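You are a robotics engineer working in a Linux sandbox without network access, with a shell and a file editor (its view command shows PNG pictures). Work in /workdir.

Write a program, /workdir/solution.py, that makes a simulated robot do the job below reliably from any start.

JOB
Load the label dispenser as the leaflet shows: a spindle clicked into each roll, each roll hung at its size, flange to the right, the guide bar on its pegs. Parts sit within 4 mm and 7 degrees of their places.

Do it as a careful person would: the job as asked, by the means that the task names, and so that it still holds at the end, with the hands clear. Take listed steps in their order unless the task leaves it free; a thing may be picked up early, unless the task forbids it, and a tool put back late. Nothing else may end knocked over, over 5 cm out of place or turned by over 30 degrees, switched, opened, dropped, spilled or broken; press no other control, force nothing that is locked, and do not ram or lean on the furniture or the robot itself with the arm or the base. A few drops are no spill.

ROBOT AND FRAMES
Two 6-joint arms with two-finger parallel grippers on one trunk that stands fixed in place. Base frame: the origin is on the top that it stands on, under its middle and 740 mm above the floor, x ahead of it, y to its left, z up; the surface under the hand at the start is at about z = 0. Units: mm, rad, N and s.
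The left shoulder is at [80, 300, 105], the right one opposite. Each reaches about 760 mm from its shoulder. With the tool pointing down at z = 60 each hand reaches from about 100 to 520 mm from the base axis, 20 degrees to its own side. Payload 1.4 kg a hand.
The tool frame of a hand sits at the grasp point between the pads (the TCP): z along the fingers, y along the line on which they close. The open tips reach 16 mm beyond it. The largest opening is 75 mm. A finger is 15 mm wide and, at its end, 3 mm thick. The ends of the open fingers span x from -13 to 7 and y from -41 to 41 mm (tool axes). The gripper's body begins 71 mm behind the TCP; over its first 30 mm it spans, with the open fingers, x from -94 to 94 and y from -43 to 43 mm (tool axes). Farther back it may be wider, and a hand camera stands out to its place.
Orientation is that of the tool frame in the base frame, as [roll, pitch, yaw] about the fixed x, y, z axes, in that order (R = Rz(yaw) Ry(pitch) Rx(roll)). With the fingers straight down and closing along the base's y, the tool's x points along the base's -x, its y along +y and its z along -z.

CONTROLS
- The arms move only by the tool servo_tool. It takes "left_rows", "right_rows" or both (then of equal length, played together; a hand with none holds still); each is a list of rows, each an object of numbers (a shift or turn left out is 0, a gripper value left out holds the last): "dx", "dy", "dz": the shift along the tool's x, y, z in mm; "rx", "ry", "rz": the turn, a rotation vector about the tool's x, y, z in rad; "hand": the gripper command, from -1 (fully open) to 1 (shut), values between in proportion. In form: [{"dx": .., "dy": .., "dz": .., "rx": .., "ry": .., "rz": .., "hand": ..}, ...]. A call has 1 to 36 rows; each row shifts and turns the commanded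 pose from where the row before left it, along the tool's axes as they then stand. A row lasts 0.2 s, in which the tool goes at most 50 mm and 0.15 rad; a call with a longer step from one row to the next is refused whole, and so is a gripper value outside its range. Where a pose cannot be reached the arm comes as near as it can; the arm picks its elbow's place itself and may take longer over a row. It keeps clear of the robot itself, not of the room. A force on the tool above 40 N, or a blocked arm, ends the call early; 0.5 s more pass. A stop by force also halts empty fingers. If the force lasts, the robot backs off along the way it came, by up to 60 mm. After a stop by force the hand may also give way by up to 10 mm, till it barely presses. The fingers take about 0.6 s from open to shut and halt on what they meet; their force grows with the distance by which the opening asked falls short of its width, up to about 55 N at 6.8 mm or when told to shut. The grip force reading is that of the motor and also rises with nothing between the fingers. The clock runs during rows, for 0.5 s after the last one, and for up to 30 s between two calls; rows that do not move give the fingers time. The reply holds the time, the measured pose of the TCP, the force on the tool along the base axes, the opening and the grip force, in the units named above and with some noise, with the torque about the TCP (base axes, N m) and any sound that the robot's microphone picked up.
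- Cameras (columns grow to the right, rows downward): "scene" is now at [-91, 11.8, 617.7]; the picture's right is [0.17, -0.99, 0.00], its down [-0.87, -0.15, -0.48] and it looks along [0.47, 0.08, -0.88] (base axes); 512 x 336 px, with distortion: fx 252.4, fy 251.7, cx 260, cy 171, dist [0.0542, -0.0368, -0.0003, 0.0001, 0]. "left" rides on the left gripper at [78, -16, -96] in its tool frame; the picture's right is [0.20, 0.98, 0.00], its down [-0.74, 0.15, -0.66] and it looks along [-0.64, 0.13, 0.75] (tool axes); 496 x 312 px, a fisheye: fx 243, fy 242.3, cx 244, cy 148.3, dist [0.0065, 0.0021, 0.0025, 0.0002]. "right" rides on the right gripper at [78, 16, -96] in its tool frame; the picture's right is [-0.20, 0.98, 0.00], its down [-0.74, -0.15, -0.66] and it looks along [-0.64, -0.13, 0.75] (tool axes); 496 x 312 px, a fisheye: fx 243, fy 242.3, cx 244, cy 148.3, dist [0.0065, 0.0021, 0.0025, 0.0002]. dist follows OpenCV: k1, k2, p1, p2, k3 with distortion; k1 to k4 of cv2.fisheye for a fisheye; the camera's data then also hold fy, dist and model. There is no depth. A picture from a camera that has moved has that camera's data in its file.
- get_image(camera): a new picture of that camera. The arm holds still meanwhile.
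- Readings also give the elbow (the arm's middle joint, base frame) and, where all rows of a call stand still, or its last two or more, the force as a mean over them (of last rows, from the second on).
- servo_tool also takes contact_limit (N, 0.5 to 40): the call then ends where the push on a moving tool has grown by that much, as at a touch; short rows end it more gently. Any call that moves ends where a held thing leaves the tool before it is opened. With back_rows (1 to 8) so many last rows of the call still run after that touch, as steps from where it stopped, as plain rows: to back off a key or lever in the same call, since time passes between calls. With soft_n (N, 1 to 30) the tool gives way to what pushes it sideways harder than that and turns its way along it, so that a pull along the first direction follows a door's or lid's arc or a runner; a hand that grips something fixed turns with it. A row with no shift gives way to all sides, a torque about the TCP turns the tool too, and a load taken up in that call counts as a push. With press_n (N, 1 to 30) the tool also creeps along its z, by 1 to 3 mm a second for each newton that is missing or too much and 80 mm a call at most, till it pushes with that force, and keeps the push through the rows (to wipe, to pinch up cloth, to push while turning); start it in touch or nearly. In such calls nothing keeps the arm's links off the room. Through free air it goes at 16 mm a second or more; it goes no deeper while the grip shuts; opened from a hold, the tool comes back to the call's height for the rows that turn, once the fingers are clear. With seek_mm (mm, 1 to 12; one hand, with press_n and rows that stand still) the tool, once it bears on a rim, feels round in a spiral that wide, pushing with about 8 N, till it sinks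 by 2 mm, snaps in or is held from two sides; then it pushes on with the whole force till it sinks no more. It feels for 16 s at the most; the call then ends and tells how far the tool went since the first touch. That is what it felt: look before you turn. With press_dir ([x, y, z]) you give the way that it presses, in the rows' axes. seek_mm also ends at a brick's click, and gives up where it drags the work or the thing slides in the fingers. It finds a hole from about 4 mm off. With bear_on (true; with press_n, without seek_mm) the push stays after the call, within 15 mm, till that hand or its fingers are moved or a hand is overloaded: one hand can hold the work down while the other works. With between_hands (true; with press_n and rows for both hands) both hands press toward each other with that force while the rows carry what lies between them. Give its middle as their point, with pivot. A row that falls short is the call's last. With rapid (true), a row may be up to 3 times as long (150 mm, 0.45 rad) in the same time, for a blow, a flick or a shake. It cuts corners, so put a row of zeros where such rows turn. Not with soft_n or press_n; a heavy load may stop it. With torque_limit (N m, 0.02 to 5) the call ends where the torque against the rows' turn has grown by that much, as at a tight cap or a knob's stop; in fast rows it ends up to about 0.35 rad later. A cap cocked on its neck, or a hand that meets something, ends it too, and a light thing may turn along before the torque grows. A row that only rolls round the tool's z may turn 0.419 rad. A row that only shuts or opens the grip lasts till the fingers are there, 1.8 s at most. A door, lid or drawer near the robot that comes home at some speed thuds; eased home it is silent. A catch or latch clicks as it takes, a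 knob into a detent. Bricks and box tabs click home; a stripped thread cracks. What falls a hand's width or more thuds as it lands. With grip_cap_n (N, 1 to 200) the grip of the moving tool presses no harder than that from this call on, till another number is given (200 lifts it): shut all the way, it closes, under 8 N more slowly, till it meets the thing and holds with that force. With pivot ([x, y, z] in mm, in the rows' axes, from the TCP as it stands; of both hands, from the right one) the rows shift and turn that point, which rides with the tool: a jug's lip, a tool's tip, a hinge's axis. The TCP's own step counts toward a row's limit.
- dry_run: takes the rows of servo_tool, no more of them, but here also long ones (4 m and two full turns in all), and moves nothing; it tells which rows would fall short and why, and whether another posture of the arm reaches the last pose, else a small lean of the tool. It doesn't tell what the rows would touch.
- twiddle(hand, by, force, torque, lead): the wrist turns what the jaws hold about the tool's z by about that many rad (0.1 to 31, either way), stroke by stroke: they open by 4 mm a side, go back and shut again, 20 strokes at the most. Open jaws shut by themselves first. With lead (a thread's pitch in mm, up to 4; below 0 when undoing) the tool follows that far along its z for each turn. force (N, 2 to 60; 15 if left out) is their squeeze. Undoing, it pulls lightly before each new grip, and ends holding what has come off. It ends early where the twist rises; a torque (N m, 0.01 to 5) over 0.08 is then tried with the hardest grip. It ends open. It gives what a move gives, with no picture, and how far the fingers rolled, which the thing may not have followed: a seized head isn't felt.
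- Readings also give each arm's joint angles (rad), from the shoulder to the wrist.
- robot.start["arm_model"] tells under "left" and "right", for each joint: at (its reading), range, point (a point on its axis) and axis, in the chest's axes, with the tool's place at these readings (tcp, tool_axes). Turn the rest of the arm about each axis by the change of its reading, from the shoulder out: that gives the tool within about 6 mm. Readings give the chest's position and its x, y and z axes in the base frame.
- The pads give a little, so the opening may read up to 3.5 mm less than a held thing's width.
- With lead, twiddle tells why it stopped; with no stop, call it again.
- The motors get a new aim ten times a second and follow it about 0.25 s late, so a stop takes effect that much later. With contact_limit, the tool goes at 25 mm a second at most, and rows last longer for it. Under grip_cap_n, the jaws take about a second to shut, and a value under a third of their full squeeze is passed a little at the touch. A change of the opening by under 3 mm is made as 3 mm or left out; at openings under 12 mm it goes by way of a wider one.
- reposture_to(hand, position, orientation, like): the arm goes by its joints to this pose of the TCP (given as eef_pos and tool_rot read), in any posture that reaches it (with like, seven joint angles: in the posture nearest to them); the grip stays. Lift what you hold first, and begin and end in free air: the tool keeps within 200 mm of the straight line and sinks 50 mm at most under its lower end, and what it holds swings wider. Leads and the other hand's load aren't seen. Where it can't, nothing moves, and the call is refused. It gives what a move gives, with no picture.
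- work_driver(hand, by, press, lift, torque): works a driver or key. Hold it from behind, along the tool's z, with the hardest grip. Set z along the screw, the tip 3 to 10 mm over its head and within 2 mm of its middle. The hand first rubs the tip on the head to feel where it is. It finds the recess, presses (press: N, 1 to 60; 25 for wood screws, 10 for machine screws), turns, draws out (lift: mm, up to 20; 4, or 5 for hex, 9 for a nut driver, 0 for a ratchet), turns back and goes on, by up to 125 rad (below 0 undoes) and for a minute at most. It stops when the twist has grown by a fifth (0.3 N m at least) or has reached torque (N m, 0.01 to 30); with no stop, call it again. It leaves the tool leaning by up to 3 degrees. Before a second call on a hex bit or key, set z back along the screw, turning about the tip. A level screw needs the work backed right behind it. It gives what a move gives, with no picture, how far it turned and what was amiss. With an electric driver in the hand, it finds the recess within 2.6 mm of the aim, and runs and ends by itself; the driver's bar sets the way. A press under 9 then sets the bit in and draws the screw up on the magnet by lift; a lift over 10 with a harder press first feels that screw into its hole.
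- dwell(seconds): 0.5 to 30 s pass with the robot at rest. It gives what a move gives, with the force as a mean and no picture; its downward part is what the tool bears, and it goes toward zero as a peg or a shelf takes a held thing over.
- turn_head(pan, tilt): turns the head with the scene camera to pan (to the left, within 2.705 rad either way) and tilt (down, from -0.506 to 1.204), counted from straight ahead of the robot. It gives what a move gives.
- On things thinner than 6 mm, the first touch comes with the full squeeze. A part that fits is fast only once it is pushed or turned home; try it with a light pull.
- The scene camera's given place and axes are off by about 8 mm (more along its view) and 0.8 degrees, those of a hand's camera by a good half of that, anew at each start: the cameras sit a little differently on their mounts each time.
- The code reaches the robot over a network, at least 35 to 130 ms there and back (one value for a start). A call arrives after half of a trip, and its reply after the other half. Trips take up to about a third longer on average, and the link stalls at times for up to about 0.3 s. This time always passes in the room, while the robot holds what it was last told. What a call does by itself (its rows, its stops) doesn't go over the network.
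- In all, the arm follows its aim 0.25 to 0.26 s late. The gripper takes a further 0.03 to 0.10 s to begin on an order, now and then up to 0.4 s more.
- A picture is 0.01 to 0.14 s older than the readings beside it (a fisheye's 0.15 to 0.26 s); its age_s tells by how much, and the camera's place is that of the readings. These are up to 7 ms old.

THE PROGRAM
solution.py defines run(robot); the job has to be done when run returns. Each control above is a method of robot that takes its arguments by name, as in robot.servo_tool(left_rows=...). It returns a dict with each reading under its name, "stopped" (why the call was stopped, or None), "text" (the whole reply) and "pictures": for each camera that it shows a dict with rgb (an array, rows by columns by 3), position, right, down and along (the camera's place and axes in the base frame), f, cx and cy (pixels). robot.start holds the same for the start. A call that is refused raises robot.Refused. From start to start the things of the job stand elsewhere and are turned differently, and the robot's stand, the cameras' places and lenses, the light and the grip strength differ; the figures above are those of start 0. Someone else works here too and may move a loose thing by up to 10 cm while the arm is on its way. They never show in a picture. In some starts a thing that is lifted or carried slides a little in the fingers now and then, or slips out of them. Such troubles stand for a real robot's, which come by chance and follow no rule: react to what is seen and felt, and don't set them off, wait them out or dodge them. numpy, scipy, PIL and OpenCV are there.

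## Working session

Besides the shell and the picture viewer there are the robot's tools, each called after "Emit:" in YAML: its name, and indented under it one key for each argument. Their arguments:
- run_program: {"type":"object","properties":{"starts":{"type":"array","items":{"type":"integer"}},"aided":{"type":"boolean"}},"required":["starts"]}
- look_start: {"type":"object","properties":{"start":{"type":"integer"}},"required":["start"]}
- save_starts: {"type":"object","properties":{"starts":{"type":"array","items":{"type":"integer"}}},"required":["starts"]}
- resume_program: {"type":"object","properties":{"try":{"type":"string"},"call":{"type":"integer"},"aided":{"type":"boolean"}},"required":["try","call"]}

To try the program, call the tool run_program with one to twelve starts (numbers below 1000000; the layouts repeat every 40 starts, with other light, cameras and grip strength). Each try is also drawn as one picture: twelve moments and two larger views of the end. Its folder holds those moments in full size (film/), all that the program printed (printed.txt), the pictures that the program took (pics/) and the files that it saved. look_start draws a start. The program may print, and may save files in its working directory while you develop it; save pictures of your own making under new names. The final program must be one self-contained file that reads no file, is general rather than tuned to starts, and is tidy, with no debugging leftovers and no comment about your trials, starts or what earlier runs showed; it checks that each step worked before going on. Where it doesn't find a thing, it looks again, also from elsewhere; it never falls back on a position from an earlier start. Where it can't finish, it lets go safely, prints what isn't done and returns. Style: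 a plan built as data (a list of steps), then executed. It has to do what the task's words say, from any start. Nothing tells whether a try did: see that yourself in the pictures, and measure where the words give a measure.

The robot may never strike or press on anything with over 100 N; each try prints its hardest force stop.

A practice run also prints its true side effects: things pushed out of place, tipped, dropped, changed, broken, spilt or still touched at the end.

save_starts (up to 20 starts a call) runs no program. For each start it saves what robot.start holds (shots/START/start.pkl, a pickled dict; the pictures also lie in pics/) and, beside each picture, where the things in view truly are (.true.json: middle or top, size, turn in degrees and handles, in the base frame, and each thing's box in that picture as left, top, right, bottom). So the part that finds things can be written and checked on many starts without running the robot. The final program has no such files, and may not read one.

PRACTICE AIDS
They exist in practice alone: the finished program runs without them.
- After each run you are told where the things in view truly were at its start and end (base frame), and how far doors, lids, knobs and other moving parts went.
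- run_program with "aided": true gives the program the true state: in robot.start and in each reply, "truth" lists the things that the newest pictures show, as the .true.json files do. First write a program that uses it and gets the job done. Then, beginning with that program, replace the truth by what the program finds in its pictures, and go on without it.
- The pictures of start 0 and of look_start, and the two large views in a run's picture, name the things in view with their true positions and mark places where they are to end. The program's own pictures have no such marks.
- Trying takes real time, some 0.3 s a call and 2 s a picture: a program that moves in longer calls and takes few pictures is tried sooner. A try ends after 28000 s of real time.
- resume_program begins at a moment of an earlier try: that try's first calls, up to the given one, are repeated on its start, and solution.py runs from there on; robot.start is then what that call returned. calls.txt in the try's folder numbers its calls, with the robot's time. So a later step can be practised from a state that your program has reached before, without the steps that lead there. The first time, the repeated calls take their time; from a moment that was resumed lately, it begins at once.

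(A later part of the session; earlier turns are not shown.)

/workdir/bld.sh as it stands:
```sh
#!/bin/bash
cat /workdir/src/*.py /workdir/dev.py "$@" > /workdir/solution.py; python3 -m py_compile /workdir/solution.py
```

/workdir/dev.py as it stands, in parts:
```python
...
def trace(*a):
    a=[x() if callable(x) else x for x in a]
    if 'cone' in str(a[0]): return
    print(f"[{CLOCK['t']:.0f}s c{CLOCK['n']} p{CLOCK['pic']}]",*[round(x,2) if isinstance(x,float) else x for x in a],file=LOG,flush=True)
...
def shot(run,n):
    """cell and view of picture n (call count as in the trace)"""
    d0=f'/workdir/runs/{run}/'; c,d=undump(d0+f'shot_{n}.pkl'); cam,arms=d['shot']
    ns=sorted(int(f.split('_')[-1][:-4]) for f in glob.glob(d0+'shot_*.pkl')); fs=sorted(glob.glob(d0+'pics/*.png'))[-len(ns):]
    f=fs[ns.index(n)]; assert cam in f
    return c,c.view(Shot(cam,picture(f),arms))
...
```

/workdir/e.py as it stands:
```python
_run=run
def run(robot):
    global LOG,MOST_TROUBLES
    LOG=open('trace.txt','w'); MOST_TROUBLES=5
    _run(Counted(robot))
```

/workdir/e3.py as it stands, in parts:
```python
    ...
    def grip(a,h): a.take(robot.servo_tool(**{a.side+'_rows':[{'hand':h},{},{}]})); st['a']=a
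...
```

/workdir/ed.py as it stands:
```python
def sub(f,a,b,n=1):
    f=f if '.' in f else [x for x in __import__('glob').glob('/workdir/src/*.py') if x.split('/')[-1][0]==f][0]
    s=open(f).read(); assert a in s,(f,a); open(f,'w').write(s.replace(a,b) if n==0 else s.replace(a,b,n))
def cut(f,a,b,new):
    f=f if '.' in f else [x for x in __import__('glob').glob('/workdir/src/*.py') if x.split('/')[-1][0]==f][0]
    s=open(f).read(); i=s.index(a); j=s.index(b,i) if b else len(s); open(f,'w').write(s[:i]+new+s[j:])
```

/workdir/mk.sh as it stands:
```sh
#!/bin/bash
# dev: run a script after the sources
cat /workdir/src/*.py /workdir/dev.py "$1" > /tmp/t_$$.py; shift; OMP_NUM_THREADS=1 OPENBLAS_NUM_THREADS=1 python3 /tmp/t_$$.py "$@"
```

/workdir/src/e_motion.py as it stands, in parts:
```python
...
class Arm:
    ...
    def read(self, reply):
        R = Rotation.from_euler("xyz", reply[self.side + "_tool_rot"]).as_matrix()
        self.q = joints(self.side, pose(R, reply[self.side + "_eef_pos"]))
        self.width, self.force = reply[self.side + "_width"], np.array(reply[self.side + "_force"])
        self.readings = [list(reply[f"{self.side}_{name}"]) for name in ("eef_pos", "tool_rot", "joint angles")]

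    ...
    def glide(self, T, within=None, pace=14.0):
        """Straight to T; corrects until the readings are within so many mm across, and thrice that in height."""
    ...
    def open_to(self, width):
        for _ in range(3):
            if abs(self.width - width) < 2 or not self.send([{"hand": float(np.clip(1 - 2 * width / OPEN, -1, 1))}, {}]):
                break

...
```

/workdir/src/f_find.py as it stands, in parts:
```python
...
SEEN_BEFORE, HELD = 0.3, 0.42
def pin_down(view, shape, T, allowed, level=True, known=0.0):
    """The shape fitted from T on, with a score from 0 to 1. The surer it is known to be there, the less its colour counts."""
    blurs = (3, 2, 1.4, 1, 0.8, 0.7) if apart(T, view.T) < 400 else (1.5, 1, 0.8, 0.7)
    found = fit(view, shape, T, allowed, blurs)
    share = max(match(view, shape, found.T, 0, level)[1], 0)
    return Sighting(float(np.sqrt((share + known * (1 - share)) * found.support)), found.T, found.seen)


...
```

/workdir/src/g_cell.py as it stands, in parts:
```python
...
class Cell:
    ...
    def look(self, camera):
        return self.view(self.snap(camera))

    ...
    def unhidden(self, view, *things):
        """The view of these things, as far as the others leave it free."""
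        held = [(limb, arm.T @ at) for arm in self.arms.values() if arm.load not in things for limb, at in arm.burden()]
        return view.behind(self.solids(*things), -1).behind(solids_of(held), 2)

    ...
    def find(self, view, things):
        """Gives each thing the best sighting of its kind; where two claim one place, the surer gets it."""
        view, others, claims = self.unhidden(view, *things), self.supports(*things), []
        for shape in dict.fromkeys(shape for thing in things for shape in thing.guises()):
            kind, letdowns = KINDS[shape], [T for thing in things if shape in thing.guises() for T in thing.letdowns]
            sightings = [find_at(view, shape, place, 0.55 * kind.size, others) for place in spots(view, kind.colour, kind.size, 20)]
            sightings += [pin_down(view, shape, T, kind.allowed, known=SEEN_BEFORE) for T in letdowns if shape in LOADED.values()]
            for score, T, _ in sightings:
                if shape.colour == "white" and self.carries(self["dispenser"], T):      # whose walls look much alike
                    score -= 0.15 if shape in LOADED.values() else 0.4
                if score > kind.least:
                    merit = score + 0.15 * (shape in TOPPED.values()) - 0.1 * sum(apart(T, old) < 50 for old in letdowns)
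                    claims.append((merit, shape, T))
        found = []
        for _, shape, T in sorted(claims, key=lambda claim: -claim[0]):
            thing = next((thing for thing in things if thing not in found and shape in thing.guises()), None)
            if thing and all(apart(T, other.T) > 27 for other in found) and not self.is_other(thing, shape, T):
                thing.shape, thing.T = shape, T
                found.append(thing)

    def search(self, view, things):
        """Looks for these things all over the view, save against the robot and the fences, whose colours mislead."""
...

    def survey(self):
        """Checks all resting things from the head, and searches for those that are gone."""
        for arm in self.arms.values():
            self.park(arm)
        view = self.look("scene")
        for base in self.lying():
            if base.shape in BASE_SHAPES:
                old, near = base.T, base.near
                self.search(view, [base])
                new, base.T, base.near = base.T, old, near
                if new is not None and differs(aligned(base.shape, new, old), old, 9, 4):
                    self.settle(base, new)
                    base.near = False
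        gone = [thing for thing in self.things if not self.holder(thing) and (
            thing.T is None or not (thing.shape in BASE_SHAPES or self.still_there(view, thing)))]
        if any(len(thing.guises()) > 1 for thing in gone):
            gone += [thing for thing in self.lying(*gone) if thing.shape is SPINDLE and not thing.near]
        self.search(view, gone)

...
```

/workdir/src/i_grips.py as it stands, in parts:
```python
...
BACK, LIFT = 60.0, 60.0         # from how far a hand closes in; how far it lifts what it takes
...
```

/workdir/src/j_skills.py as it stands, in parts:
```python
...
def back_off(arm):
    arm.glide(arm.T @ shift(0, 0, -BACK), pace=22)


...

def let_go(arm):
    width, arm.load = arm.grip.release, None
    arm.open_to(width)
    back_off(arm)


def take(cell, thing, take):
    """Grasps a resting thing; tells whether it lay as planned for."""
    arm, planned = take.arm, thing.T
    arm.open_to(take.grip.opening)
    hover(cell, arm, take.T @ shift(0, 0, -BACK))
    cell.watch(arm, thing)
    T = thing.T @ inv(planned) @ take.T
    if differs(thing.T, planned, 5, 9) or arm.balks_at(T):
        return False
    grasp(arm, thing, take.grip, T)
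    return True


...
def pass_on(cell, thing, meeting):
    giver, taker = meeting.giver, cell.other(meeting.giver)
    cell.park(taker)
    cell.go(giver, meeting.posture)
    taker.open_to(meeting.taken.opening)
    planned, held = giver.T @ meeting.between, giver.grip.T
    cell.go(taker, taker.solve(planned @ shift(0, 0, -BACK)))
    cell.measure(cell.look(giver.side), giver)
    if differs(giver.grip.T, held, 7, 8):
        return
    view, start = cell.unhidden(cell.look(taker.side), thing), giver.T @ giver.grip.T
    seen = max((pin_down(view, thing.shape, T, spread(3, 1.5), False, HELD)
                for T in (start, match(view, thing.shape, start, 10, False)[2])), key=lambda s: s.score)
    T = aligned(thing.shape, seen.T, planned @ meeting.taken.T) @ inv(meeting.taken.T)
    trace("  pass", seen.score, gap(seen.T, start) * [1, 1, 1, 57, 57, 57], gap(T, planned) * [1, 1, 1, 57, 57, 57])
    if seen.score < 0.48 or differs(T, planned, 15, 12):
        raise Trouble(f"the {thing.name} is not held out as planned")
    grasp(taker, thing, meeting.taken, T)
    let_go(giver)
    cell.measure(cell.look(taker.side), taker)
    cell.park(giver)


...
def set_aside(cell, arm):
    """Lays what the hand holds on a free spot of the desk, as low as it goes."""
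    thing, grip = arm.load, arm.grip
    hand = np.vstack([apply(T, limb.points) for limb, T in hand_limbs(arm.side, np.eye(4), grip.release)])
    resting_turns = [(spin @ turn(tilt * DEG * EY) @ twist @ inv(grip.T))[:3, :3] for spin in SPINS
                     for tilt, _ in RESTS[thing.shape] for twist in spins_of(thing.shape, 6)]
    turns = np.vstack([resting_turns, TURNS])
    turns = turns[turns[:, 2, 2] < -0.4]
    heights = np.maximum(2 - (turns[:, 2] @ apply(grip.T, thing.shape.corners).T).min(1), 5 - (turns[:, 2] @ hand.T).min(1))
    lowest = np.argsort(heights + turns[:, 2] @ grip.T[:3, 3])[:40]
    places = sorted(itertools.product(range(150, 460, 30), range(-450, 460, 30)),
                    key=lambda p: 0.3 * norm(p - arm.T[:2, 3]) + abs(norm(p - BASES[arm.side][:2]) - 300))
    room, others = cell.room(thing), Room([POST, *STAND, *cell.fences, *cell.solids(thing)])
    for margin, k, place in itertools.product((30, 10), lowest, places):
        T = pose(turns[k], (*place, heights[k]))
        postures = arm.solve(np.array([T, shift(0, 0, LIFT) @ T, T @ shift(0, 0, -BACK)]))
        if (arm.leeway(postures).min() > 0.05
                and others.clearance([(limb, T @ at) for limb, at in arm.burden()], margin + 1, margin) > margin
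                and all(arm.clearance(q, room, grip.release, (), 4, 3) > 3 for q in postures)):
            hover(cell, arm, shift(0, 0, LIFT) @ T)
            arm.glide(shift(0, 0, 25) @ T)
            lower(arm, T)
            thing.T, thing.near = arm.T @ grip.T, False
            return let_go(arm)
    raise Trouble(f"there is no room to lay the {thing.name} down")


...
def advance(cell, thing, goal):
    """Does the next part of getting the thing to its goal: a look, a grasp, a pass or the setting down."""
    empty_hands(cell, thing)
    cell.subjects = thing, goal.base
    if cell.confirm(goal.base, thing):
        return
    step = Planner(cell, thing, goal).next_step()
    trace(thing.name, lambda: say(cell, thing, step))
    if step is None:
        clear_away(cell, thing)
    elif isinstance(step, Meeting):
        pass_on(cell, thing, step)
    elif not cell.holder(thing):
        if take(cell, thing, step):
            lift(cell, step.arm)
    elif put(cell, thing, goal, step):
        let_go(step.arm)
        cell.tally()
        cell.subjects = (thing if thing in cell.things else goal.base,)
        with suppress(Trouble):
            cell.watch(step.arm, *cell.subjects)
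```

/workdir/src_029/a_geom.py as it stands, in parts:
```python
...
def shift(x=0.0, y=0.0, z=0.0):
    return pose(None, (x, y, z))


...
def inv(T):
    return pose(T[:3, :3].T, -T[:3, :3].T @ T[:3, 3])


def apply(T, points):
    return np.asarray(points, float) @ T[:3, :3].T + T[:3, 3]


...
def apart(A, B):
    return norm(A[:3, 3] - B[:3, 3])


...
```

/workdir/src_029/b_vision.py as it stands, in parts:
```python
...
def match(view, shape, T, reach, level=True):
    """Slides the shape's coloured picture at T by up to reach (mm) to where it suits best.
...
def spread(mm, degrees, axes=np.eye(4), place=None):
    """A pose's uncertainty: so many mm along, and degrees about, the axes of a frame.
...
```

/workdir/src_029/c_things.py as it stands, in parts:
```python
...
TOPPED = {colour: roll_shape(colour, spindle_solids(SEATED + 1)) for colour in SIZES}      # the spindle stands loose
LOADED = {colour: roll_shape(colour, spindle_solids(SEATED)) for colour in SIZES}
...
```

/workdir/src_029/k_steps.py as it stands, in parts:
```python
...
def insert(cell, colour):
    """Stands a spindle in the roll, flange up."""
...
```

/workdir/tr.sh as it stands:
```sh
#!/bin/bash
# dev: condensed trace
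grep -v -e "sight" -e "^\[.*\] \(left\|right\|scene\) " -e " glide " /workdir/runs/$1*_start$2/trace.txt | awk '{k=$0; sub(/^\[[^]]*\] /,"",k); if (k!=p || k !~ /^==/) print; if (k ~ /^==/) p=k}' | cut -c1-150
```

```bash
cd /workdir && cat > /tmp/p1.py <<'EOF'
import sys; sys.path.insert(0,'/workdir')
from ed import *
sub('g','''    def survey(self):''','''    def clings(self, arm, thing, left_at):
        """Whether the thing has come along with one of the opened fingers, from where it was left."""
        view, shape = self.unhidden(self.look(arm.side), thing), thing.shape
        stays, *comes = (pin_down(view, shape, match(view, shape, T, 3, False)[2], spread(2, 2), False, SEEN_BEFORE).score
                         for T in (left_at, *(arm.T @ shift(0, aside) @ arm.grip.T for aside in (-4, 4))))
        trace("  clings?", stays, max(comes))
        return max(comes) > max(stays + 0.15, 0.6)

    def survey(self):''')
cut('j','def let_go(arm)','def take(cell','''def let_go(cell, arm):
    """Opens the fingers and draws them back; what clings to one of them is stripped off against what it was set on."""
    thing, T, arm.load = arm.load, arm.T, None
    arm.open_to(arm.grip.release)
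    for push in (4, 6, 9):
        arm.glide(T @ shift(0, 0, -20))
        if not cell.clings(arm, thing, T @ arm.grip.T):
            break
        arm.glide(T, 1.1)
        arm.glide(shift(0, 0, -push) @ T, pace=4)
    arm.glide(T @ shift(0, 0, -BACK), pace=22)


''')
sub('j','''    let_go(giver)
''','''    giver.load = None
    giver.open_to(giver.grip.release)
    back_off(giver)
''')
sub('j','return let_go(arm)','return let_go(cell, arm)')
sub('j','let_go(step.arm)','let_go(cell, step.arm)')
sub('k','    let_go(arm)','    let_go(cell, arm)')
sub('g','''                if score > kind.least:
                    merit = score + 0.15 * (shape in TOPPED.values()) - 0.1 * sum(apart(T, old) < 50 for old in letdowns)
                    claims.append((merit, shape, T))''','''                if score > kind.least:
                    doubts = sum(apart(T, old) < 50 for old in letdowns) + 2 * (T[0, 3] > 560)
                    claims.append((score + 0.15 * (shape in TOPPED.values()) - 0.1 * doubts, shape, T))''')
EOF
python3 /tmp/p1.py && ./bld.sh e.py && echo ok; ./tr.sh 035 24 | grep -B12 -A8 TROUBLE | cut -c1-140;  ./tr.sh 035 27 | grep -B4 -A8 TROUBLE | cut -c1-140
```

```text
ok
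[349s c183 p183]   in hand 0.82 [-0.66  0.4  -1.26  0.02  0.79  0.06] err [-0.6  1.3  0. ] t39
[355s c184 p183] white roll put R w56z1t74 tilt22 c1.7
[361s c187 p187]   in hand 0.81 [-1.13  0.21 -0.66  0.14  2.32  0.47] err [-0.7  2.  -1.2] t90
[366s c192 p192]   in hand 0.8 [-1.19  0.22 -0.62  0.11  2.44  0.37] err [ 2.2  1.5 -0.3] t92
[373s c199 p199]   in hand 0.8 [-1.23  0.21 -0.57  0.13  2.54  0.46] err [ 0.9  1.9 -0.8] t92
[389s c212 p199]    lower [-1.42 -1.18 -3.61] [ 2.3  4.7 -0.2]
[392s c214 p199]    lower [-3.95 -2.1  -2.78] [0.8 0.  1.2]
[396s c216 p199]    lower [-0.01 -0.67  8.08] [1.4 5.5 0.7]
[398s c217 p199]    lower [-2.5   0.65  0.61] [ 1.4 -0.8 -0.3]
[402s c221 p221] == lay roll L on the loading block
[402s c221 p221] black roll take L w56z3t0 tilt0 c1.5
[422s c233 p226]   shut left 0.0
[426s c235 p226] TROUBLE the black roll is not between the fingers
[452s c248 p248] black roll take L w56z3t0 tilt0 c1.9
[465s c259 p251]   shut left 54.7
[470s c263 p263]   in hand 0.84 [-1.3   0.66 -1.52 -0.09 -1.11 -0.  ] err [1.2 1.1 1.9] t0
[470s c263 p263] black roll put L w56z2t1 tilt1 c1.1
[474s c266 p266]   in hand 0.83 [-1.15  0.64 -1.64 -0.05 -0.89 -0.  ] err [0.8 0.6 2.3] t1
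[480s c271 p266]    lower [-0.84  0.25  0.32] [ 0.3 -0.4  2.4]
[480s c271 p266]    peck [0. 0. 0.] 0.32
[485s c275 p275] == stand a spindle in roll L
[334s c176 p165]    lower [-0.37  0.02  9.  ] [4.  5.3 0.4]
[336s c177 p165]    lower [-0.24 -1.29 -1.55] [0.4 2.8 1.8]
[340s c181 p181] == lay roll L on the loading block
[351s c185 p185] black roll take L w56z3t0 tilt0 c1.5
[362s c189 p189] TROUBLE the black roll is not where it was
[390s c202 p202] black roll take L w56z3t0 tilt0 c1.7
[406s c210 p205]   shut left 54.7
[410s c214 p214]   in hand 0.85 [-0.5   0.17 -0.95  0.15 -0.15  0.  ] err [-0.6  2.7  0.4] t0
[410s c214 p214] black roll put L w56z2t0 tilt0 c0.9
[415s c217 p217]   in hand 0.81 [ 0.02  0.27 -1.6  -0.01  0.5   0.  ] err [-1.   2.1 -0.4] t0
[422s c222 p217]    lower [ 0.1  -0.65  2.31] [0.3 0.4 1.9]
[423s c223 p217]    lower [ 0.62 -0.2   0.6 ] [-0.4 -1.9  4.1]
[423s c223 p217]    peck [0. 0. 0.] 0.6
```

Emit:
run_program:
  starts: [29,32,33,34,35,36,37,38,39]
  aided: true

```text
start 29: the program ran to its end; ended at 868 s after 561 calls; force stops 0; side effects: none; picture: runs/038_start29/film.png
truly, at the start (base frame, mm): dispenser base middle [295.0, 23.0, 32.0], turned -87.0 degrees; label roll middle [225.0, 258.0, 28.0], turned 90.0 degrees; label roll middle [366.0, 273.0, 24.0], turned -5.0 degrees; label roll middle [248.0, 354.0, 10.0], turned 18.0 degrees; guide bar middle [153.0, 30.0, 6.0], turned -87.0 degrees; roll spindle middle [180.0, -199.0, 28.0], turned 104.0 degrees; roll spindle middle [257.0, -179.0, 28.0], turned 104.0 degrees; roll spindle middle [424.0, -117.0, 15.0], turned 59.0 degrees; cone holder middle [400.0, -322.0, 21.0], turned -90.0 degrees; cone holder middle [315.0, -322.0, 21.0], turned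 -90.0 degrees; cone dish middle [399.0, -405.0, 6.0], turned -90.0 degrees; cone dish middle [307.0, -405.0, 6.0], turned -90.0 degrees; loading block middle [244.0, 252.0, 9.0], turned -80.0 degrees; cone holder middle [230.0, -322.0, 21.0], turned -90.0 degrees; spindle block middle [257.0, -179.0, 9.0], turned -76.0 degrees; cone dish middle [215.0, -405.0, 6.0], turned -90.0 degrees
truly, at the end (base frame, mm): dispenser base middle [295.0, 23.0, 32.0], turned -87.0 degrees; label roll middle [303.0, 97.0, 52.0], turned -177.0 degrees; label roll middle [307.0, 25.0, 52.0], turned -177.0 degrees; label roll middle [311.0, -46.0, 52.0], turned -177.0 degrees; guide bar middle [267.0, 22.0, 21.0], turned -87.0 degrees; roll spindle middle [311.0, -47.0, 52.0], turned 3.0 degrees; roll spindle middle [307.0, 23.0, 52.0], turned 3.0 degrees; roll spindle middle [303.0, 96.0, 52.0], turned -177.0 degrees
The dispenser is loaded.

start 32: the program ran to its end; ended at 914 s after 582 calls; force stops 0; side effects: none; picture: runs/038_start32/film.png
truly, at the start (base frame, mm): dispenser base middle [296.0, 22.0, 32.0], turned -88.0 degrees; label roll middle [362.0, 288.0, 28.0], turned 122.0 degrees; label roll middle [425.0, 135.0, 10.0], turned 47.0 degrees; label roll middle [171.0, 249.0, 10.0], turned -146.0 degrees; guide bar middle [179.0, 34.0, 6.0], turned 90.0 degrees; roll spindle middle [134.0, -203.0, 15.0], turned 163.0 degrees; roll spindle middle [324.0, -216.0, 15.0], turned 47.0 degrees; roll spindle middle [522.0, -236.0, 15.0], turned -44.0 degrees; cone holder middle [400.0, -322.0, 21.0], turned -90.0 degrees; loading block middle [325.0, 291.0, 9.0], turned -97.0 degrees; cone holder middle [315.0, -322.0, 21.0],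 turned -90.0 degrees; cone dish middle [399.0, -405.0, 6.0], turned -90.0 degrees; cone dish middle [307.0, -405.0, 6.0], turned -90.0 degrees; cone holder middle [230.0, -322.0, 21.0], turned -90.0 degrees; spindle block middle [310.0, -150.0, 9.0], turned -90.0 degrees; cone dish middle [215.0, -405.0, 6.0], turned -90.0 degrees
truly, at the end (base frame, mm): dispenser base middle [296.0, 22.0, 32.0], turned -88.0 degrees; label roll middle [307.0, 97.0, 52.0], turned 2.0 degrees; label roll middle [309.0, 23.0, 52.0], turned 2.0 degrees; label roll middle [310.0, -47.0, 52.0], turned 1.0 degrees; guide bar middle [268.0, 21.0, 21.0], turned 92.0 degrees; roll spindle middle [309.0, 21.0, 52.0], turned 2.0 degrees; roll spindle middle [307.0, 95.0, 52.0], turned 2.0 degrees; roll spindle middle [310.0, -49.0, 52.0], turned 1.0 degrees
The dispenser is loaded.

start 33: the program ran to its end; ended at 1227 s after 766 calls; force stops 0; side effects: none; picture: runs/038_start33/film.png
truly, at the start (base frame, mm): dispenser base middle [288.0, -50.0, 32.0], turned -90.0 degrees; label roll middle [201.0, 168.0, 28.0], turned -74.0 degrees; label roll middle [399.0, 48.0, 10.0], turned 169.0 degrees; label roll middle [116.0, 123.0, 28.0], turned 127.0 degrees; guide bar middle [136.0, -48.0, 6.0], turned 63.0 degrees; roll spindle middle [230.0, -250.0, 28.0], turned 90.0 degrees; roll spindle middle [222.0, -335.0, 15.0], turned 65.0 degrees; roll spindle middle [391.0, -316.0, 15.0], turned 129.0 degrees; spindle block middle [310.0, -250.0, 9.0], turned -90.0 degrees; cone holder middle [400.0, -422.0, 21.0], turned -90.0 degrees; cone holder middle [315.0, -422.0, 21.0], turned -90.0 degrees; cone holder middle [230.0, -422.0, 21.0], turned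 -90.0 degrees; cone dish middle [399.0, -505.0, 6.0], turned -90.0 degrees; cone dish middle [307.0, -505.0, 6.0], turned -90.0 degrees; loading block middle [201.0, 168.0, 9.0], turned -74.0 degrees; cone dish middle [215.0, -505.0, 6.0], turned -90.0 degrees
truly, at the end (base frame, mm): dispenser base middle [284.0, 6.0, 32.0], turned -90.0 degrees; label roll middle [297.0, 79.0, 52.0], turned -178.0 degrees; label roll middle [297.0, 6.0, 52.0], turned 0.0 degrees; label roll middle [296.0, -63.0, 52.0], turned 0.0 degrees; guide bar middle [256.0, 6.0, 21.0], turned 90.0 degrees; roll spindle middle [297.0, 77.0, 52.0], turned 0.0 degrees; roll spindle middle [296.0, -65.0, 52.0], turned 0.0 degrees; roll spindle middle [297.0, 4.0, 52.0], turned 0.0 degrees
stand a spindle in roll L: the spindle stops 11 mm above its place
stand a spindle in roll L: the spindle stops 14 mm above its place
The dispenser is loaded.

start 34: the program ran to its end; ended at 991 s after 589 calls; force stops 0; side effects: none; picture: runs/038_start34/film.png
truly, at the start (base frame, mm): dispenser base middle [268.0, 139.0, 32.0], turned -92.0 degrees; label roll middle [302.0, 379.0, 28.0], turned -80.0 degrees; label roll middle [393.0, 368.0, 28.0], turned -67.0 degrees; label roll middle [223.0, 365.0, 28.0], turned 20.0 degrees; guide bar middle [137.0, 56.0, 6.0], turned 91.0 degrees; roll spindle middle [88.0, -78.0, 15.0], turned -110.0 degrees; roll spindle middle [253.0, -138.0, 15.0], turned -102.0 degrees; roll spindle middle [373.0, 20.0, 15.0], turned 145.0 degrees; cone dish middle [399.0, -305.0, 6.0], turned -90.0 degrees; cone holder middle [400.0, -222.0, 21.0], turned -90.0 degrees; cone dish middle [307.0, -305.0, 6.0], turned -90.0 degrees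; cone holder middle [315.0, -222.0, 21.0], turned -90.0 degrees; loading block middle [302.0, 379.0, 9.0], turned -80.0 degrees; cone holder middle [230.0, -222.0, 21.0], turned -90.0 degrees; thread stand leaflet middle [584.0, -400.0, 133.0], turned -90.0 degrees; cone dish middle [215.0, -305.0, 6.0], turned -90.0 degrees
truly, at the end (base frame, mm): dispenser base middle [268.0, 139.0, 32.0], turned -92.0 degrees; label roll middle [282.0, 211.0, 52.0], turned -2.0 degrees; label roll middle [281.0, 140.0, 52.0], turned -2.0 degrees; label roll middle [279.0, 67.0, 52.0], turned 178.0 degrees; guide bar middle [241.0, 140.0, 21.0], turned 89.0 degrees; roll spindle middle [281.0, 139.0, 52.0], turned -2.0 degrees; roll spindle middle [279.0, 66.0, 52.0], turned -2.0 degrees; roll spindle middle [282.0, 209.0, 52.0], turned -2.0 degrees
hang roll L at its size: the black roll stops 34 mm above its place
The dispenser is loaded.

start 35: the program ran to its end; ended at 852 s after 525 calls; force stops 1, the hardest at 40 N; side effects: none; picture: runs/038_start35/film.png
truly, at the start (base frame, mm): dispenser base middle [320.0, 40.0, 32.0], turned 88.0 degrees; label roll middle [285.0, 343.0, 10.0], turned -114.0 degrees; label roll middle [413.0, 315.0, 10.0], turned -153.0 degrees; label roll middle [146.0, 221.0, 23.0], turned 125.0 degrees; guide bar middle [147.0, 99.0, 6.0], turned 132.0 degrees; roll spindle middle [151.0, -192.0, 28.0], turned 89.0 degrees; roll spindle middle [180.0, -59.0, 15.0], turned 77.0 degrees; roll spindle middle [311.0, -194.0, 28.0], turned 89.0 degrees; cone holder middle [350.0, -322.0, 21.0], turned -90.0 degrees; cone dish middle [349.0, -405.0, 6.0], turned -90.0 degrees; cone holder middle [265.0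, -322.0, 21.0], turned -90.0 degrees; loading block middle [260.0, 255.0, 9.0], turned -90.0 degrees; cone dish middle [257.0, -405.0, 6.0], turned -90.0 degrees; spindle block middle [231.0, -193.0, 9.0], turned -91.0 degrees; cone holder middle [180.0, -322.0, 21.0], turned -90.0 degrees; thread stand leaflet middle [534.0, -500.0, 133.0], turned -90.0 degrees
truly, at the end (base frame, mm): dispenser base middle [320.0, 40.0, 32.0], turned 88.0 degrees; label roll middle [304.0, -35.0, 52.0], turned -2.0 degrees; label roll middle [307.0, 39.0, 52.0], turned 177.0 degrees; label roll middle [311.0, 109.0, 52.0], turned -2.0 degrees; guide bar middle [348.0, 38.0, 21.0], turned -92.0 degrees; roll spindle middle [311.0, 111.0, 52.0], turned -2.0 degrees; roll spindle middle [304.0, -33.0, 52.0], turned 178.0 degrees; roll spindle middle [308.0, 40.0, 52.0], turned -3.0 degrees
The dispenser is loaded.

start 36: the program ran to its end; ended at 1024 s after 663 calls; force stops 0; side effects: none; picture: runs/038_start36/film.png
truly, at the start (base frame, mm): dispenser base middle [301.0, -76.0, 32.0], turned -107.0 degrees; label roll middle [267.0, 226.0, 28.0], turned 136.0 degrees; label roll middle [420.0, 235.0, 10.0], turned -166.0 degrees; label roll middle [145.0, 207.0, 25.0], turned 179.0 degrees; guide bar middle [167.0, -58.0, 6.0], turned 98.0 degrees; roll spindle middle [213.0, -297.0, 28.0], turned 88.0 degrees; roll spindle middle [293.0, -299.0, 28.0], turned 88.0 degrees; roll spindle middle [373.0, -302.0, 28.0], turned 88.0 degrees; spindle block middle [293.0, -299.0, 9.0], turned -92.0 degrees; cone holder middle [400.0, -422.0, 21.0], turned -90.0 degrees; cone holder middle [315.0, -422.0, 21.0], turned -90.0 degrees; loading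 block middle [249.0, 202.0, 9.0], turned -71.0 degrees; cone holder middle [230.0, -422.0, 21.0], turned -90.0 degrees; cone dish middle [399.0, -505.0, 6.0], turned -90.0 degrees; label dispenser leaflet middle [558.0, -102.0, 133.0], turned -94.0 degrees; cone dish middle [307.0, -505.0, 6.0], turned -90.0 degrees
truly, at the end (base frame, mm): dispenser base middle [301.0, -76.0, 32.0], turned -107.0 degrees; label roll middle [335.0, -11.0, 52.0], turned -17.0 degrees; label roll middle [313.0, -79.0, 52.0], turned -17.0 degrees; label roll middle [291.0, -147.0, 52.0], turned -17.0 degrees; guide bar middle [274.0, -69.0, 21.0], turned 73.0 degrees; roll spindle middle [334.0, -13.0, 52.0], turned -18.0 degrees; roll spindle middle [312.0, -81.0, 52.0], turned -17.0 degrees; roll spindle middle [291.0, -148.0, 52.0], turned -17.0 degrees
hang roll M at its size: the left arm was stopped: stopped in row 7 (left hand): the held thing left the tool; the commanded pose is now the measured one
The dispenser is loaded.

start 37: the program ran to its end; ended at 909 s after 578 calls; force stops 0; side effects: none; picture: runs/038_start37/film.png
truly, at the start (base frame, mm): dispenser base middle [254.0, -45.0, 32.0], turned -89.0 degrees; label roll middle [297.0, 219.0, 10.0], turned -76.0 degrees; label roll middle [430.0, 72.0, 10.0], turned -100.0 degrees; label roll middle [217.0, 228.0, 10.0], turned 76.0 degrees; guide bar middle [139.0, -12.0, 6.0], turned -100.0 degrees; roll spindle middle [208.0, -258.0, 28.0], turned 99.0 degrees; roll spindle middle [287.0, -245.0, 28.0], turned 99.0 degrees; roll spindle middle [366.0, -232.0, 28.0], turned 99.0 degrees; cone holder middle [400.0, -422.0, 21.0], turned -90.0 degrees; spindle block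 middle [287.0, -245.0, 9.0], turned -81.0 degrees; cone holder middle [315.0, -422.0, 21.0], turned -90.0 degrees; loading block middle [310.0, 155.0, 9.0], turned -90.0 degrees; cone holder middle [230.0, -422.0, 21.0], turned -90.0 degrees; cone dish middle [399.0, -505.0, 6.0], turned -90.0 degrees; cone dish middle [307.0, -505.0, 6.0], turned -90.0 degrees; label dispenser leaflet middle [574.0, -50.0, 133.0], turned -90.0 degrees
truly, at the end (base frame, mm): dispenser base middle [254.0, -45.0, 32.0], turned -89.0 degrees; label roll middle [265.0, 30.0, 52.0], turned -179.0 degrees; label roll middle [266.0, -43.0, 52.0], turned -179.0 degrees; label roll middle [268.0, -115.0, 52.0], turned 1.0 degrees; guide bar middle [226.0, -46.0, 21.0], turned -89.0 degrees; roll spindle middle [268.0, -116.0, 52.0], turned -179.0 degrees; roll spindle middle [266.0, -45.0, 52.0], turned -179.0 degrees; roll spindle middle [265.0, 29.0, 52.0], turned -179.0 degrees
The dispenser is loaded.

start 38: the program ran to its end; ended at 1040 s after 636 calls; force stops 0; side effects: none; picture: runs/038_start38/film.png
truly, at the start (base frame, mm): dispenser base middle [288.0, -50.0, 32.0], turned -90.0 degrees; label roll middle [319.0, 171.0, 28.0], turned 152.0 degrees; label roll middle [396.0, 30.0, 10.0], turned -30.0 degrees; label roll middle [124.0, 123.0, 16.0], turned 126.0 degrees; guide bar middle [117.0, -21.0, 6.0], turned 88.0 degrees; roll spindle middle [154.0, -302.0, 15.0], turned 64.0 degrees; roll spindle middle [255.0, -337.0, 15.0], turned -163.0 degrees; roll spindle middle [404.0, -363.0, 15.0], turned 153.0 degrees; spindle block middle [310.0, -250.0, 9.0], turned -90.0 degrees; loading block middle [371.0, 183.0, 9.0],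 turned -97.0 degrees; cone holder middle [400.0, -422.0, 21.0], turned -90.0 degrees; cone holder middle [315.0, -422.0, 21.0], turned -90.0 degrees; label dispenser leaflet middle [562.0, -131.0, 133.0], turned -90.0 degrees; cone holder middle [230.0, -422.0, 21.0], turned -90.0 degrees; cone dish middle [399.0, -505.0, 6.0], turned -90.0 degrees; cone dish middle [307.0, -505.0, 6.0], turned -90.0 degrees
truly, at the end (base frame, mm): dispenser base middle [287.0, -50.0, 32.0], turned -90.0 degrees; label roll middle [300.0, 23.0, 52.0], turned 180.0 degrees; label roll middle [300.0, -47.0, 52.0], turned 0.0 degrees; label roll middle [300.0, -119.0, 52.0], turned 0.0 degrees; guide bar middle [260.0, -51.0, 21.0], turned 90.0 degrees; roll spindle middle [300.0, 21.0, 52.0], turned 0.0 degrees; roll spindle middle [300.0, -49.0, 52.0], turned -180.0 degrees; roll spindle middle [300.0, -121.0, 52.0], turned -180.0 degrees
The dispenser is loaded.

start 39: the program ran to its end; ended at 985 s after 614 calls; force stops 0; side effects: none; picture: runs/038_start39/film.png
truly, at the start (base frame, mm): dispenser base middle [288.0, 50.0, 32.0], turned -90.0 degrees; label roll middle [278.0, 335.0, 10.0], turned -24.0 degrees; label roll middle [401.0, 286.0, 28.0], turned -107.0 degrees; label roll middle [218.0, 227.0, 28.0], turned -21.0 degrees; guide bar middle [147.0, 63.0, 6.0], turned -114.0 degrees; roll spindle middle [260.0, -216.0, 28.0], turned 107.0 degrees; roll spindle middle [336.0, -193.0, 28.0], turned 107.0 degrees; roll spindle middle [416.0, -62.0, 15.0], turned 18.0 degrees; cone holder middle [400.0, -322.0, 21.0], turned -90.0 degrees; cone holder middle [315.0, -322.0, 21.0], turned -90.0 degrees; loading block middle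 [310.0, 255.0, 9.0], turned -90.0 degrees; cone dish middle [399.0, -405.0, 6.0], turned -90.0 degrees; spindle block middle [336.0, -193.0, 9.0], turned -73.0 degrees; cone dish middle [307.0, -405.0, 6.0], turned -90.0 degrees; cone holder middle [230.0, -322.0, 21.0], turned -90.0 degrees; cone dish middle [215.0, -405.0, 6.0], turned -90.0 degrees
truly, at the end (base frame, mm): dispenser base middle [285.0, -20.0, 32.0], turned -95.0 degrees; label roll middle [305.0, 52.0, 52.0], turned 175.0 degrees; label roll middle [297.0, -20.0, 52.0], turned -5.0 degrees; label roll middle [290.0, -91.0, 52.0], turned 175.0 degrees; guide bar middle [258.0, -18.0, 21.0], turned -95.0 degrees; roll spindle middle [290.0, -93.0, 52.0], turned -5.0 degrees; roll spindle middle [297.0, -21.0, 52.0], turned -5.0 degrees; roll spindle middle [304.0, 50.0, 52.0], turned 175.0 degrees
The dispenser is loaded.
```

```bash
cd /workdir; cp -r src src_038; grep -h "clings" runs/038*/trace.txt | awk '{printf "%s/%s ", $5,$6}'; echo; grep -B3 -A3 "TEXT stop" runs/035_start24/trace.txt runs/038_start35/trace.txt runs/030_start15/trace.txt | cut -c1-220; ./tr.sh 038 33 | grep -B26 -A3 TROUBLE | grep -v lower | cut -c1-140
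```

```text
0.85/0.39 0.85/0.32 0.83/0.83 0.73/0.33 0.84/0.43 0.84/0.39 0.82/0.83 0.7/0.37 0.82/0.34 0.82/0.35 0.81/0.81 0.75/0.34 0.82/0.65 0.85/0.36 0.84/0.32 0.8/0.8 0.69/0.36 0.83/0.38 0.74/0.44 0.82/0.82 0.7/0.5 0.86/0.44 0.7/0.41 0.82/0.82 0.72/0.3 0.77/0.63 0.82/0.67 0.79/0.79 0.75/0.46 0.83/0.36 0.8/0.58 0.85/0.34 0.79/0.33 0.79/0.78 0.71/0.31 0.79/0.36 0.73/0.35 0.77/0.77 0.74/0.36 0.73/0.64 0.83/0.45 0.84/0.84 0.72/0.31 0.83/0.47 0.86/0.41 0.8/0.8 0.65/0.3 0.69/0.31 0.83/0.83 0.63/0.3 0.87/0.78 0.83/0.37 0.75/0.37 0.79/0.8 0.73/0.49 0.83/0.45 0.84/0.44 0.79/0.63 0.75/0.33 0.83/0.46 0.8/0.36 0.79/0.78 0.67/0.29 0.9/0.72 0.85/0.37 0.8/0.7 0.82/0.82 0.77/0.46 0.85/0.39 0.84/0.69 0.82/0.81 0.72/0.29 0.82/0.37 0.83/0.64 0.77/0.76 0.72/0.32 0.89/0.7 0.85/0.35 0.84/0.61 0.83/0.83 0.7/0.31 0.83/0.36 0.85/0.72 0.79/0.78 0.69/0.36 0.83/0.35 0.85/0.6 0.81/0.81 0.72/0.29 0.91/0.79 0.85/0.33 0.57/0.33 0.78/0.78 0.69/0.42 0.84/0.38 0.75/0.42 0.82/0.82 0.72/0.35 0.84/0.57 0.79/0.66 0.77/0.77 0.73/0.31 0.89/0.75 0.85/0.33 0.88/0.45 0.81/0.8 0.69/0.32 0.82/0.36 0.86/0.32 0.77/0.77 0.71/0.43 0.79/0.32 0.82/0.28 0.79/0.79 0.74/0.35 0.91/0.77 
runs/035_start24/trace.txt-[286s c142 p136]   shut left 10.4
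runs/035_start24/trace.txt-[288s c143 p136]     TEXT None ['heard: snap']
runs/035_start24/trace.txt-[288s c143 p136]   press 18 [-0.35 -0.04 29.61] [ 3.7 -0.2 18.1]
runs/035_start24/trace.txt:[289s c144 p136]     TEXT stopped in row 1 (left hand): the force on the tool passed its limit at 40 N (the readings are from after the stop); the commanded pose is now the measured one []
runs/035_start24/trace.txt-[292s c146 p136] == hang roll M at its size
runs/035_start24/trace.txt-[296s c149 p149]   sight dispenser 0.79 [289.57  69.6    0.81] 0 err [-0.8  0.5  0.9] t0
runs/035_start24/trace.txt-[296s c149 p149] == hang roll M at its size
--
runs/038_start35/trace.txt-[508s c296 p289]   shut left 10.4
runs/038_start35/trace.txt-[511s c297 p289]     TEXT None ['heard: snap']
runs/038_start35/trace.txt-[511s c297 p289]   press 18 [ 1.84  0.65 30.28] [ 4.  -1.1 18.1]
runs/038_start35/trace.txt:[512s c298 p289]     TEXT stopped in row 1 (left hand): the force on the tool passed its limit at 40 N (the readings are from after the stop); the commanded pose is now the measured one []
runs/038_start35/trace.txt-[515s c301 p301]   clings? 0.79 0.63
runs/038_start35/trace.txt-[517s c303 p301] == hang roll L at its size
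runs/038_start35/trace.txt-[517s c303 p301] black roll take L w56z3t45 tilt45 c3.3
--
runs/030_start15/trace.txt-[347s c158 p154]   shut left 10.4
runs/030_start15/trace.txt-[349s c159 p154]     TEXT None ['heard: snap']
runs/030_start15/trace.txt-[349s c159 p154]   press 18 [-0.92 -1.37 29.24] [ 2.4  1.7 18.3]
runs/030_start15/trace.txt:[350s c160 p154]     TEXT stopped in row 1 (left hand): the force on the tool passed its limit at 40 N (the readings are from after the stop); the commanded pose is now the measured one []
runs/030_start15/trace.txt-[353s c162 p154] == hang roll M at its size
runs/030_start15/trace.txt-[353s c162 p154] white roll take L w12z23t15 tilt15 c1.0
runs/030_start15/trace.txt-[359s c166 p166]   sight loading block 0.84 [313.68 250.19   0.27] 0 err [0.7 2.2 0.3] t0
[503s c270 p261]    peck [0. 0. 0.] 11.25
[515s c278 p261]    peck [3.5 0.  0. ] 14.95
[524s c284 p261]    peck [-3.5  0.   0. ] 14.85
[536s c293 p261]    peck [1.75 3.04 0.  ] 14.83
[547s c301 p261]    peck [-1.75 -3.04  0.  ] 12.34
[558s c309 p261]    peck [-1.75  3.04  0.  ] 11.88
[565s c313 p261]    peck [ 1.75 -3.04  0.  ] 11.4
[567s c314 p261] TROUBLE the spindle stops 11 mm above its place
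[576s c320 p320] == lay roll L on the loading block
[585s c323 p323] == stand a spindle in roll L
[585s c323 p323] spindle put R w12z22t-59 tilt59 c2.2
--
[612s c341 p332]    peck [0. 0. 0.] 11.14
[620s c347 p332]    peck [3.5 0.  0. ] 14.37
[629s c353 p332]    peck [-3.5  0.   0. ] 14.1
[641s c362 p332]    peck [1.75 3.04 0.  ] 14.15
[653s c371 p332]    peck [-1.75 -3.04  0.  ] 10.26
[669s c383 p332]    peck [-1.75  3.04  0.  ] 10.99
[680s c390 p332]    peck [ 1.75 -3.04  0.  ] 13.87
[682s c391 p332] TROUBLE the spindle stops 14 mm above its place
[690s c397 p397] == lay roll L on the loading block
[701s c400 p400] == stand a spindle in roll L
```

```bash
cd /workdir && grep -B16 -A1 TROUBLE runs/038_start34/trace.txt | cut -c1-170; echo; grep -B8 -A22 TROUBLE runs/038_start36/trace.txt | cut -c1-150
```

```text
[583s c332 p332] == hang roll L at its size
[583s c332 p332] black roll pass>R w56z1t75 c3.3
[598s c337 p337]   in hand 0.84 [-0.31  0.51 -0.21 -0.25 -1.1  -0.07] err [-3.3 -0.8 -1.5] t58
[600s c339 p339]   pass 0.72 [ 0.34  2.13 -0.75  0.12  0.66 -0.13] [ 0.57  1.98 -1.87  0.42  0.45  0.44]
[606s c343 p339]   shut right 54.8
[610s c347 p347]   in hand 0.75 [-0.71  0.47  0.06  0.07  0.04  0.27] err [-2.  -0.  -1.9] t58
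[614s c348 p347] == hang roll L at its size
[614s c348 p347] black roll put R w56z1t75 tilt21 c1.5
[621s c351 p351]   in hand 0.77 [-0.68  0.45  0.08  0.05 -0.01  0.18] err [-3.1  0.4 -0.7] t91
[621s c351 p351]   sight dispenser 0.77 [277.39 137.91   0.86] 0 err [-3.1 -0.8  0.9] t0
[624s c355 p355]   in hand 0.78 [-0.82  0.43  0.26  0.03  0.33  0.1 ] err [-2.7  0.9  0. ] t90
[624s c355 p355]   sight dispenser 0.79 [277.34 138.7    1.02] 0 err [-3.1 -0.1  1. ] t0
[633s c363 p355]       glide [[1.2, -0.0, 7.0], [1.3, -1.2, -3.0], [-1.4, 1.0, -0.9], [-0.7, 0.9, -1.6], [0.9, -0.1, 3.0], [1.0, 0.6, -0.4], [0.7, 0.9, 2.4], [0.3, -0.2, 
[635s c364 p355]    lower [ 0.03 -1.12  0.38] [2.6 6.4 1.1]
[638s c366 p355]    lower [ 0.05  0.59 15.09] [3.1 5.8 8.7]
[639s c367 p355]    lower [ 1.29 -0.46 14.19] [-1.9 -1.7  5. ]
[642s c368 p355] TROUBLE the black roll stops 34 mm above its place
[650s c374 p374]   sight guide bar 0.74 [135.95  53.81   6.07] 0 err [-1.1 -2.2  0.1] t0

[296s c157 p157]   clings? 0.82 0.82
[299s c159 p157] == hang roll M at its size
[308s c163 p163]   sight dispenser 0.78 [313.32 -79.85  -0.04] 0 err [ 0.3 -0.2 -0.1] t0
[308s c163 p163] == hang roll M at its size
[308s c163 p163] white roll take L w12z22t0 tilt0 c0.7
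[322s c168 p168]   sight white roll 0.87 [248.38 203.58  27.76] 1 err [-0.6  3.6 -0.2] t0
[328s c173 p168]   shut left 10.5
[330s c174 p168]     TEXT stopped in row 7 (left hand): the held thing left the tool; the commanded pose is now the measured one []
[330s c174 p168] TROUBLE the left arm was stopped: stopped in row 7 (left hand): the held thing left the tool; the commanded pose is now the measured 
[339s c181 p181]   sight guide bar 0.76 [167.56 -57.31   6.05] 0 err [0.6 0.7 0. ] t0
[339s c181 p181]   sight black roll 0.65 [413.39 232.54  18.18] 12 err [-6.6 -2.5  8.2] t0
[339s c181 p181]   sight blue roll 0.81 [146.15 208.6   24.56] 40 err [ 1.2  1.6 -0.4] t40
[339s c181 p181]   sight spindle 0.71 [ 370.67 -300.79   28.  ] 0 err [-1.3  1.2 -0. ] t0
[339s c181 p181]   sight spindle 0.77 [ 291.83 -299.02   27.39] 0 err [-0.2 -0.  -0.6] t0
[339s c181 p181]   sight white roll 0.77 [249.41 199.45  28.06] 0 err [1.4 0.4 0.1] t0
[339s c181 p181] == hang roll M at its size
[352s c184 p184]   sight dispenser 0.81 [312.56 -79.37  -0.66] 0 err [-0.4  0.5 -0.7] t0
[352s c184 p184] == hang roll M at its size
[363s c188 p188]   sight loading block 0.88 [247.64 203.86   0.41] 0 err [-1.4  1.9  0.4] t0
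[363s c188 p188]   sight white roll 0.84 [247.21 201.53  27.96] 1 err [-0.8  2.5 -0. ] t0
[363s c188 p188] == hang roll M at its size
[363s c188 p188] white roll take R w12z25t-30 tilt30 c1.3
[376s c193 p193]   sight loading block 0.86 [248.67 204.31   1.01] 0 err [-0.3  2.3  1. ] t0
[376s c193 p193]   sight white roll 0.79 [247.77 202.14  28.48] 2 err [-0.2  3.1  0.5] t0
[384s c201 p193]   shut right 10.5
[389s c205 p205]   in hand 0.83 [ 1.4   0.66 -1.75 -0.14  0.19  0.08] err [-0.4  1.4  1.5] t0
[389s c205 p205] == hang roll M at its size
[389s c205 p205] white roll pass>L w56z1t-120 c2.8
[400s c210 p210]   in hand 0.83 [ 1.63  0.71 -2.1  -0.15  0.46  0.08] err [ 2.1 -0.7  1.2] t64
[401s c212 p212]   pass 0.85 [-0.96 -1.09 -1.61  0.69 -0.14 -1.23] [-1.   -1.6  -1.39  0.71  0.03 -1.02]
[408s c218 p212]   shut left 53.6
```

```bash
cd /workdir && cat > t.py <<'EOF'
import re
for run in ('038_start36','038_start35','038_start29'):
    L=open(f'runs/{run}/trace.txt').read().split('\n')
    for i,l in enumerate(L):
        if ' press ' in l:
            l2=next(x for x in L[i:] if 'clings' in x); n=int(re.search(r'c(\d+)',l2).group(1))
            c,v=shot(run,n); roll=[t for t in c.things if t.shape in LOADED.values()]; arm=c.arms[min(c.arms,key=lambda s:c.arms[s].T[2,3])]
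            roll=min(roll,key=lambda t:apart(t.T,arm.T))
            print(l[-60:],'| then',apply(inv(roll.T),arm.T[:3,3]),arm.force,arm.width,l2[-12:])
EOF
./mk.sh t.py; grep -B14 -A8 "peck \[0. 0. 0.\] 11" runs/038_start33/trace.txt | cut -c1-150 | head -40
```

```text
s c153 p146]   press 18 [ 0.04  0.54 30.61] [ 3.9 -2.2 18. ] | then [-2.89  4.08 31.04] [-2.8  0.8 -1.4] 18.6 s? 0.82 0.82
s c336 p328]   press 18 [-0.94  0.25 29.94] [ 3.8 -1.6 19.4] | then [-2.3   2.59 30.09] [-2.   1.7 -1.3] 18.3 s? 0.82 0.81
s c542 p536]   press 18 [-1.07  1.56 29.92] [ 3.6 -1.5 19.4] | then [-2.53  4.41 30.67] [-2.8 -0.1 -1.5] 18.6 s? 0.77 0.76
s c146 p140]   press 18 [-1.24  0.96 28.55] [ 1.6  0.  17.8] | then [-4.68  1.39 28.9 ] [-2.3  1.1 -1.8] 18.5 gs? 0.79 0.8
s c297 p289]   press 18 [ 1.84  0.65 30.28] [ 4.  -1.1 18.1] | then [ 1.17  1.05 47.34] [ 1.  -1.6 -1.7] 18.4 s? 0.79 0.63
s c422 p416]   press 18 [-1.02  0.12 28.98] [ 3.8 -3.1 18.9] | then [-2.49  0.6  29.76] [-2.4  0.1 -0.5] 18.5 s? 0.79 0.78
s c154 p148]   press 18 [-0.28  0.74 29.99] [ 3.8 -1.6 19.3] | then [-3.6   3.77 31.4 ] [-1.6  0.1 -2.1] 18.5 s? 0.83 0.83
s c301 p295]   press 18 [-0.35  0.35 29.98] [ 2.4 -2.1 18.8] | then [-2.28  1.89 31.37] [-3.2  0.6 -1.3] 18.5 s? 0.82 0.83
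s c446 p439]   press 18 [ 0.45  0.28 30.71] [ 2.9 -2.2 19.7] | then [-2.53  2.32 32.27] [-3.2  0.3 -2.1] 18.5 s? 0.81 0.81
[469s c245 p245]   sight spindle 0.81 [ 221.97 -338.65   14.44] 66 err [-0.  -3.7 -0.6] t67
[476s c250 p245]   shut right 10.2
[481s c254 p254]   in hand 0.85 [-0.79  0.3   0.85  0.02  0.77 -0.04] err [ 0.4 -3.6 -1.2] t67
[481s c254 p254] == stand a spindle in roll L
[481s c254 p254] spindle put R w12z23t-61 tilt61 c2.8
[489s c257 p257]   in hand 0.86 [-0.72  0.36 -0.44  0.05 -1.41 -0.08] err [-3.3  0.1  1.7] t0
[489s c257 p257]   sight black roll 0.86 [199.9  171.91  27.55] 1 err [-1.1  1.9 -0.4] t0
[491s c261 p261]   in hand 0.87 [-0.82  0.32 -0.27  0.06 -1.42 -0.1 ] err [-0.7 -0.3  1.5] t2
[491s c261 p261]   sight black roll 0.86 [200.46 170.4   27.88] 1 err [-0.5  0.4 -0.1] t0
[498s c266 p261]    lower [-0.73  0.78 30.6 ] [ 0.7 -0.9  1.7]
[499s c267 p261]    lower [ 0.36 -0.1  22.63] [0.1 2.2 1.9]
[500s c268 p261]    lower [-0.3   0.26 14.15] [-0.4 -0.5  2. ]
[502s c269 p261]    lower [ 0.03  2.13 12.16] [0.7 0.7 2.1]
[503s c270 p261]    lower [ 0.74  2.96 11.25] [-0.5  0.2  3.2]
[503s c270 p261]    peck [0. 0. 0.] 11.25
[512s c276 p261]       glide [[0.4, 1.9, 5.8], [0.5, 0.3, -1.5], [-0.8, -1.1, -2.3], [1.5, -0.9, 0.4], [-0.8, 1.6, 1.9], [-0.2, -0.0, -0.0]]
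[514s c277 p261]    lower [-0.07  3.55 15.6 ] [-0.4  0.   3.5]
[515s c278 p261]    lower [ 1.31  3.51 14.95] [-0.4  0.4  4.5]
[515s c278 p261]    peck [3.5 0.  0. ] 14.95
[521s c282 p261]    lower [-0.78  1.34 16.02] [0.6 0.7 2.2]
[522s c283 p261]    lower [ 1.78  3.22 15.26] [-1.3 -1.1  2.4]
[524s c284 p261]    lower [ 0.03  4.22 14.85] [ 0.  -1.5  4.4]
[524s c284 p261]    peck [-3.5  0.   0. ] 14.85
--
[576s c320 p320] == lay roll L on the loading block
[585s c323 p323]   sight loading block 0.89 [199.72 170.73   0.48] 0 err [-1.3  1.7  0.5] t0
[585s c323 p323]   sight black roll 0.69 [202.58 168.48  27.97] 0 err [-1.4  2.5 -0. ] t0
[585s c323 p323] == stand a spindle in roll L
[585s c323 p323] spindle put R w12z22t-59 tilt59 c2.2
[596s c327 p327]   in hand 0.86 [-0.65  0.36 -0.22  0.02 -1.33 -0.03] err [-3.4  1.   1.5] t1
[596s c327 p327]   sight black roll 0.86 [201.92 168.75  27.51] 1 err [-2.1  2.7 -0.5] t0
[600s c332 p332]   in hand 0.88 [-0.72  0.33 -0.03  0.02 -1.35 -0.03] err [-2.9  0.5  2.2] t2
[600s c332 p332]   sight black roll 0.85 [201.19 167.89  28.58] 1 err [-2.8  1.9  0.6] t0
[606s c337 p332]    lower [ 0.5  -0.94 29.81] [ 0.1 -0.5  2. ]
[608s c338 p332]    lower [-0.46 -0.17 21.38] [-0.1  0.4  1.9]
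[609s c339 p332]    lower [ 1.41  0.14 13.34] [-0.5  0.   2.1]
[610s c340 p332]    lower [ 0.97  2.59 12.29] [-1.2 -1.8  2.8]
[612s c341 p332]    lower [ 1.37  3.14 11.14] [-0.9 -0.9  5.1]
[612s c341 p332]    peck [0. 0. 0.] 11.14
[619s c346 p332]    lower [ 0.98  2.96 14.88] [-0.4 -0.8  2.8]
```

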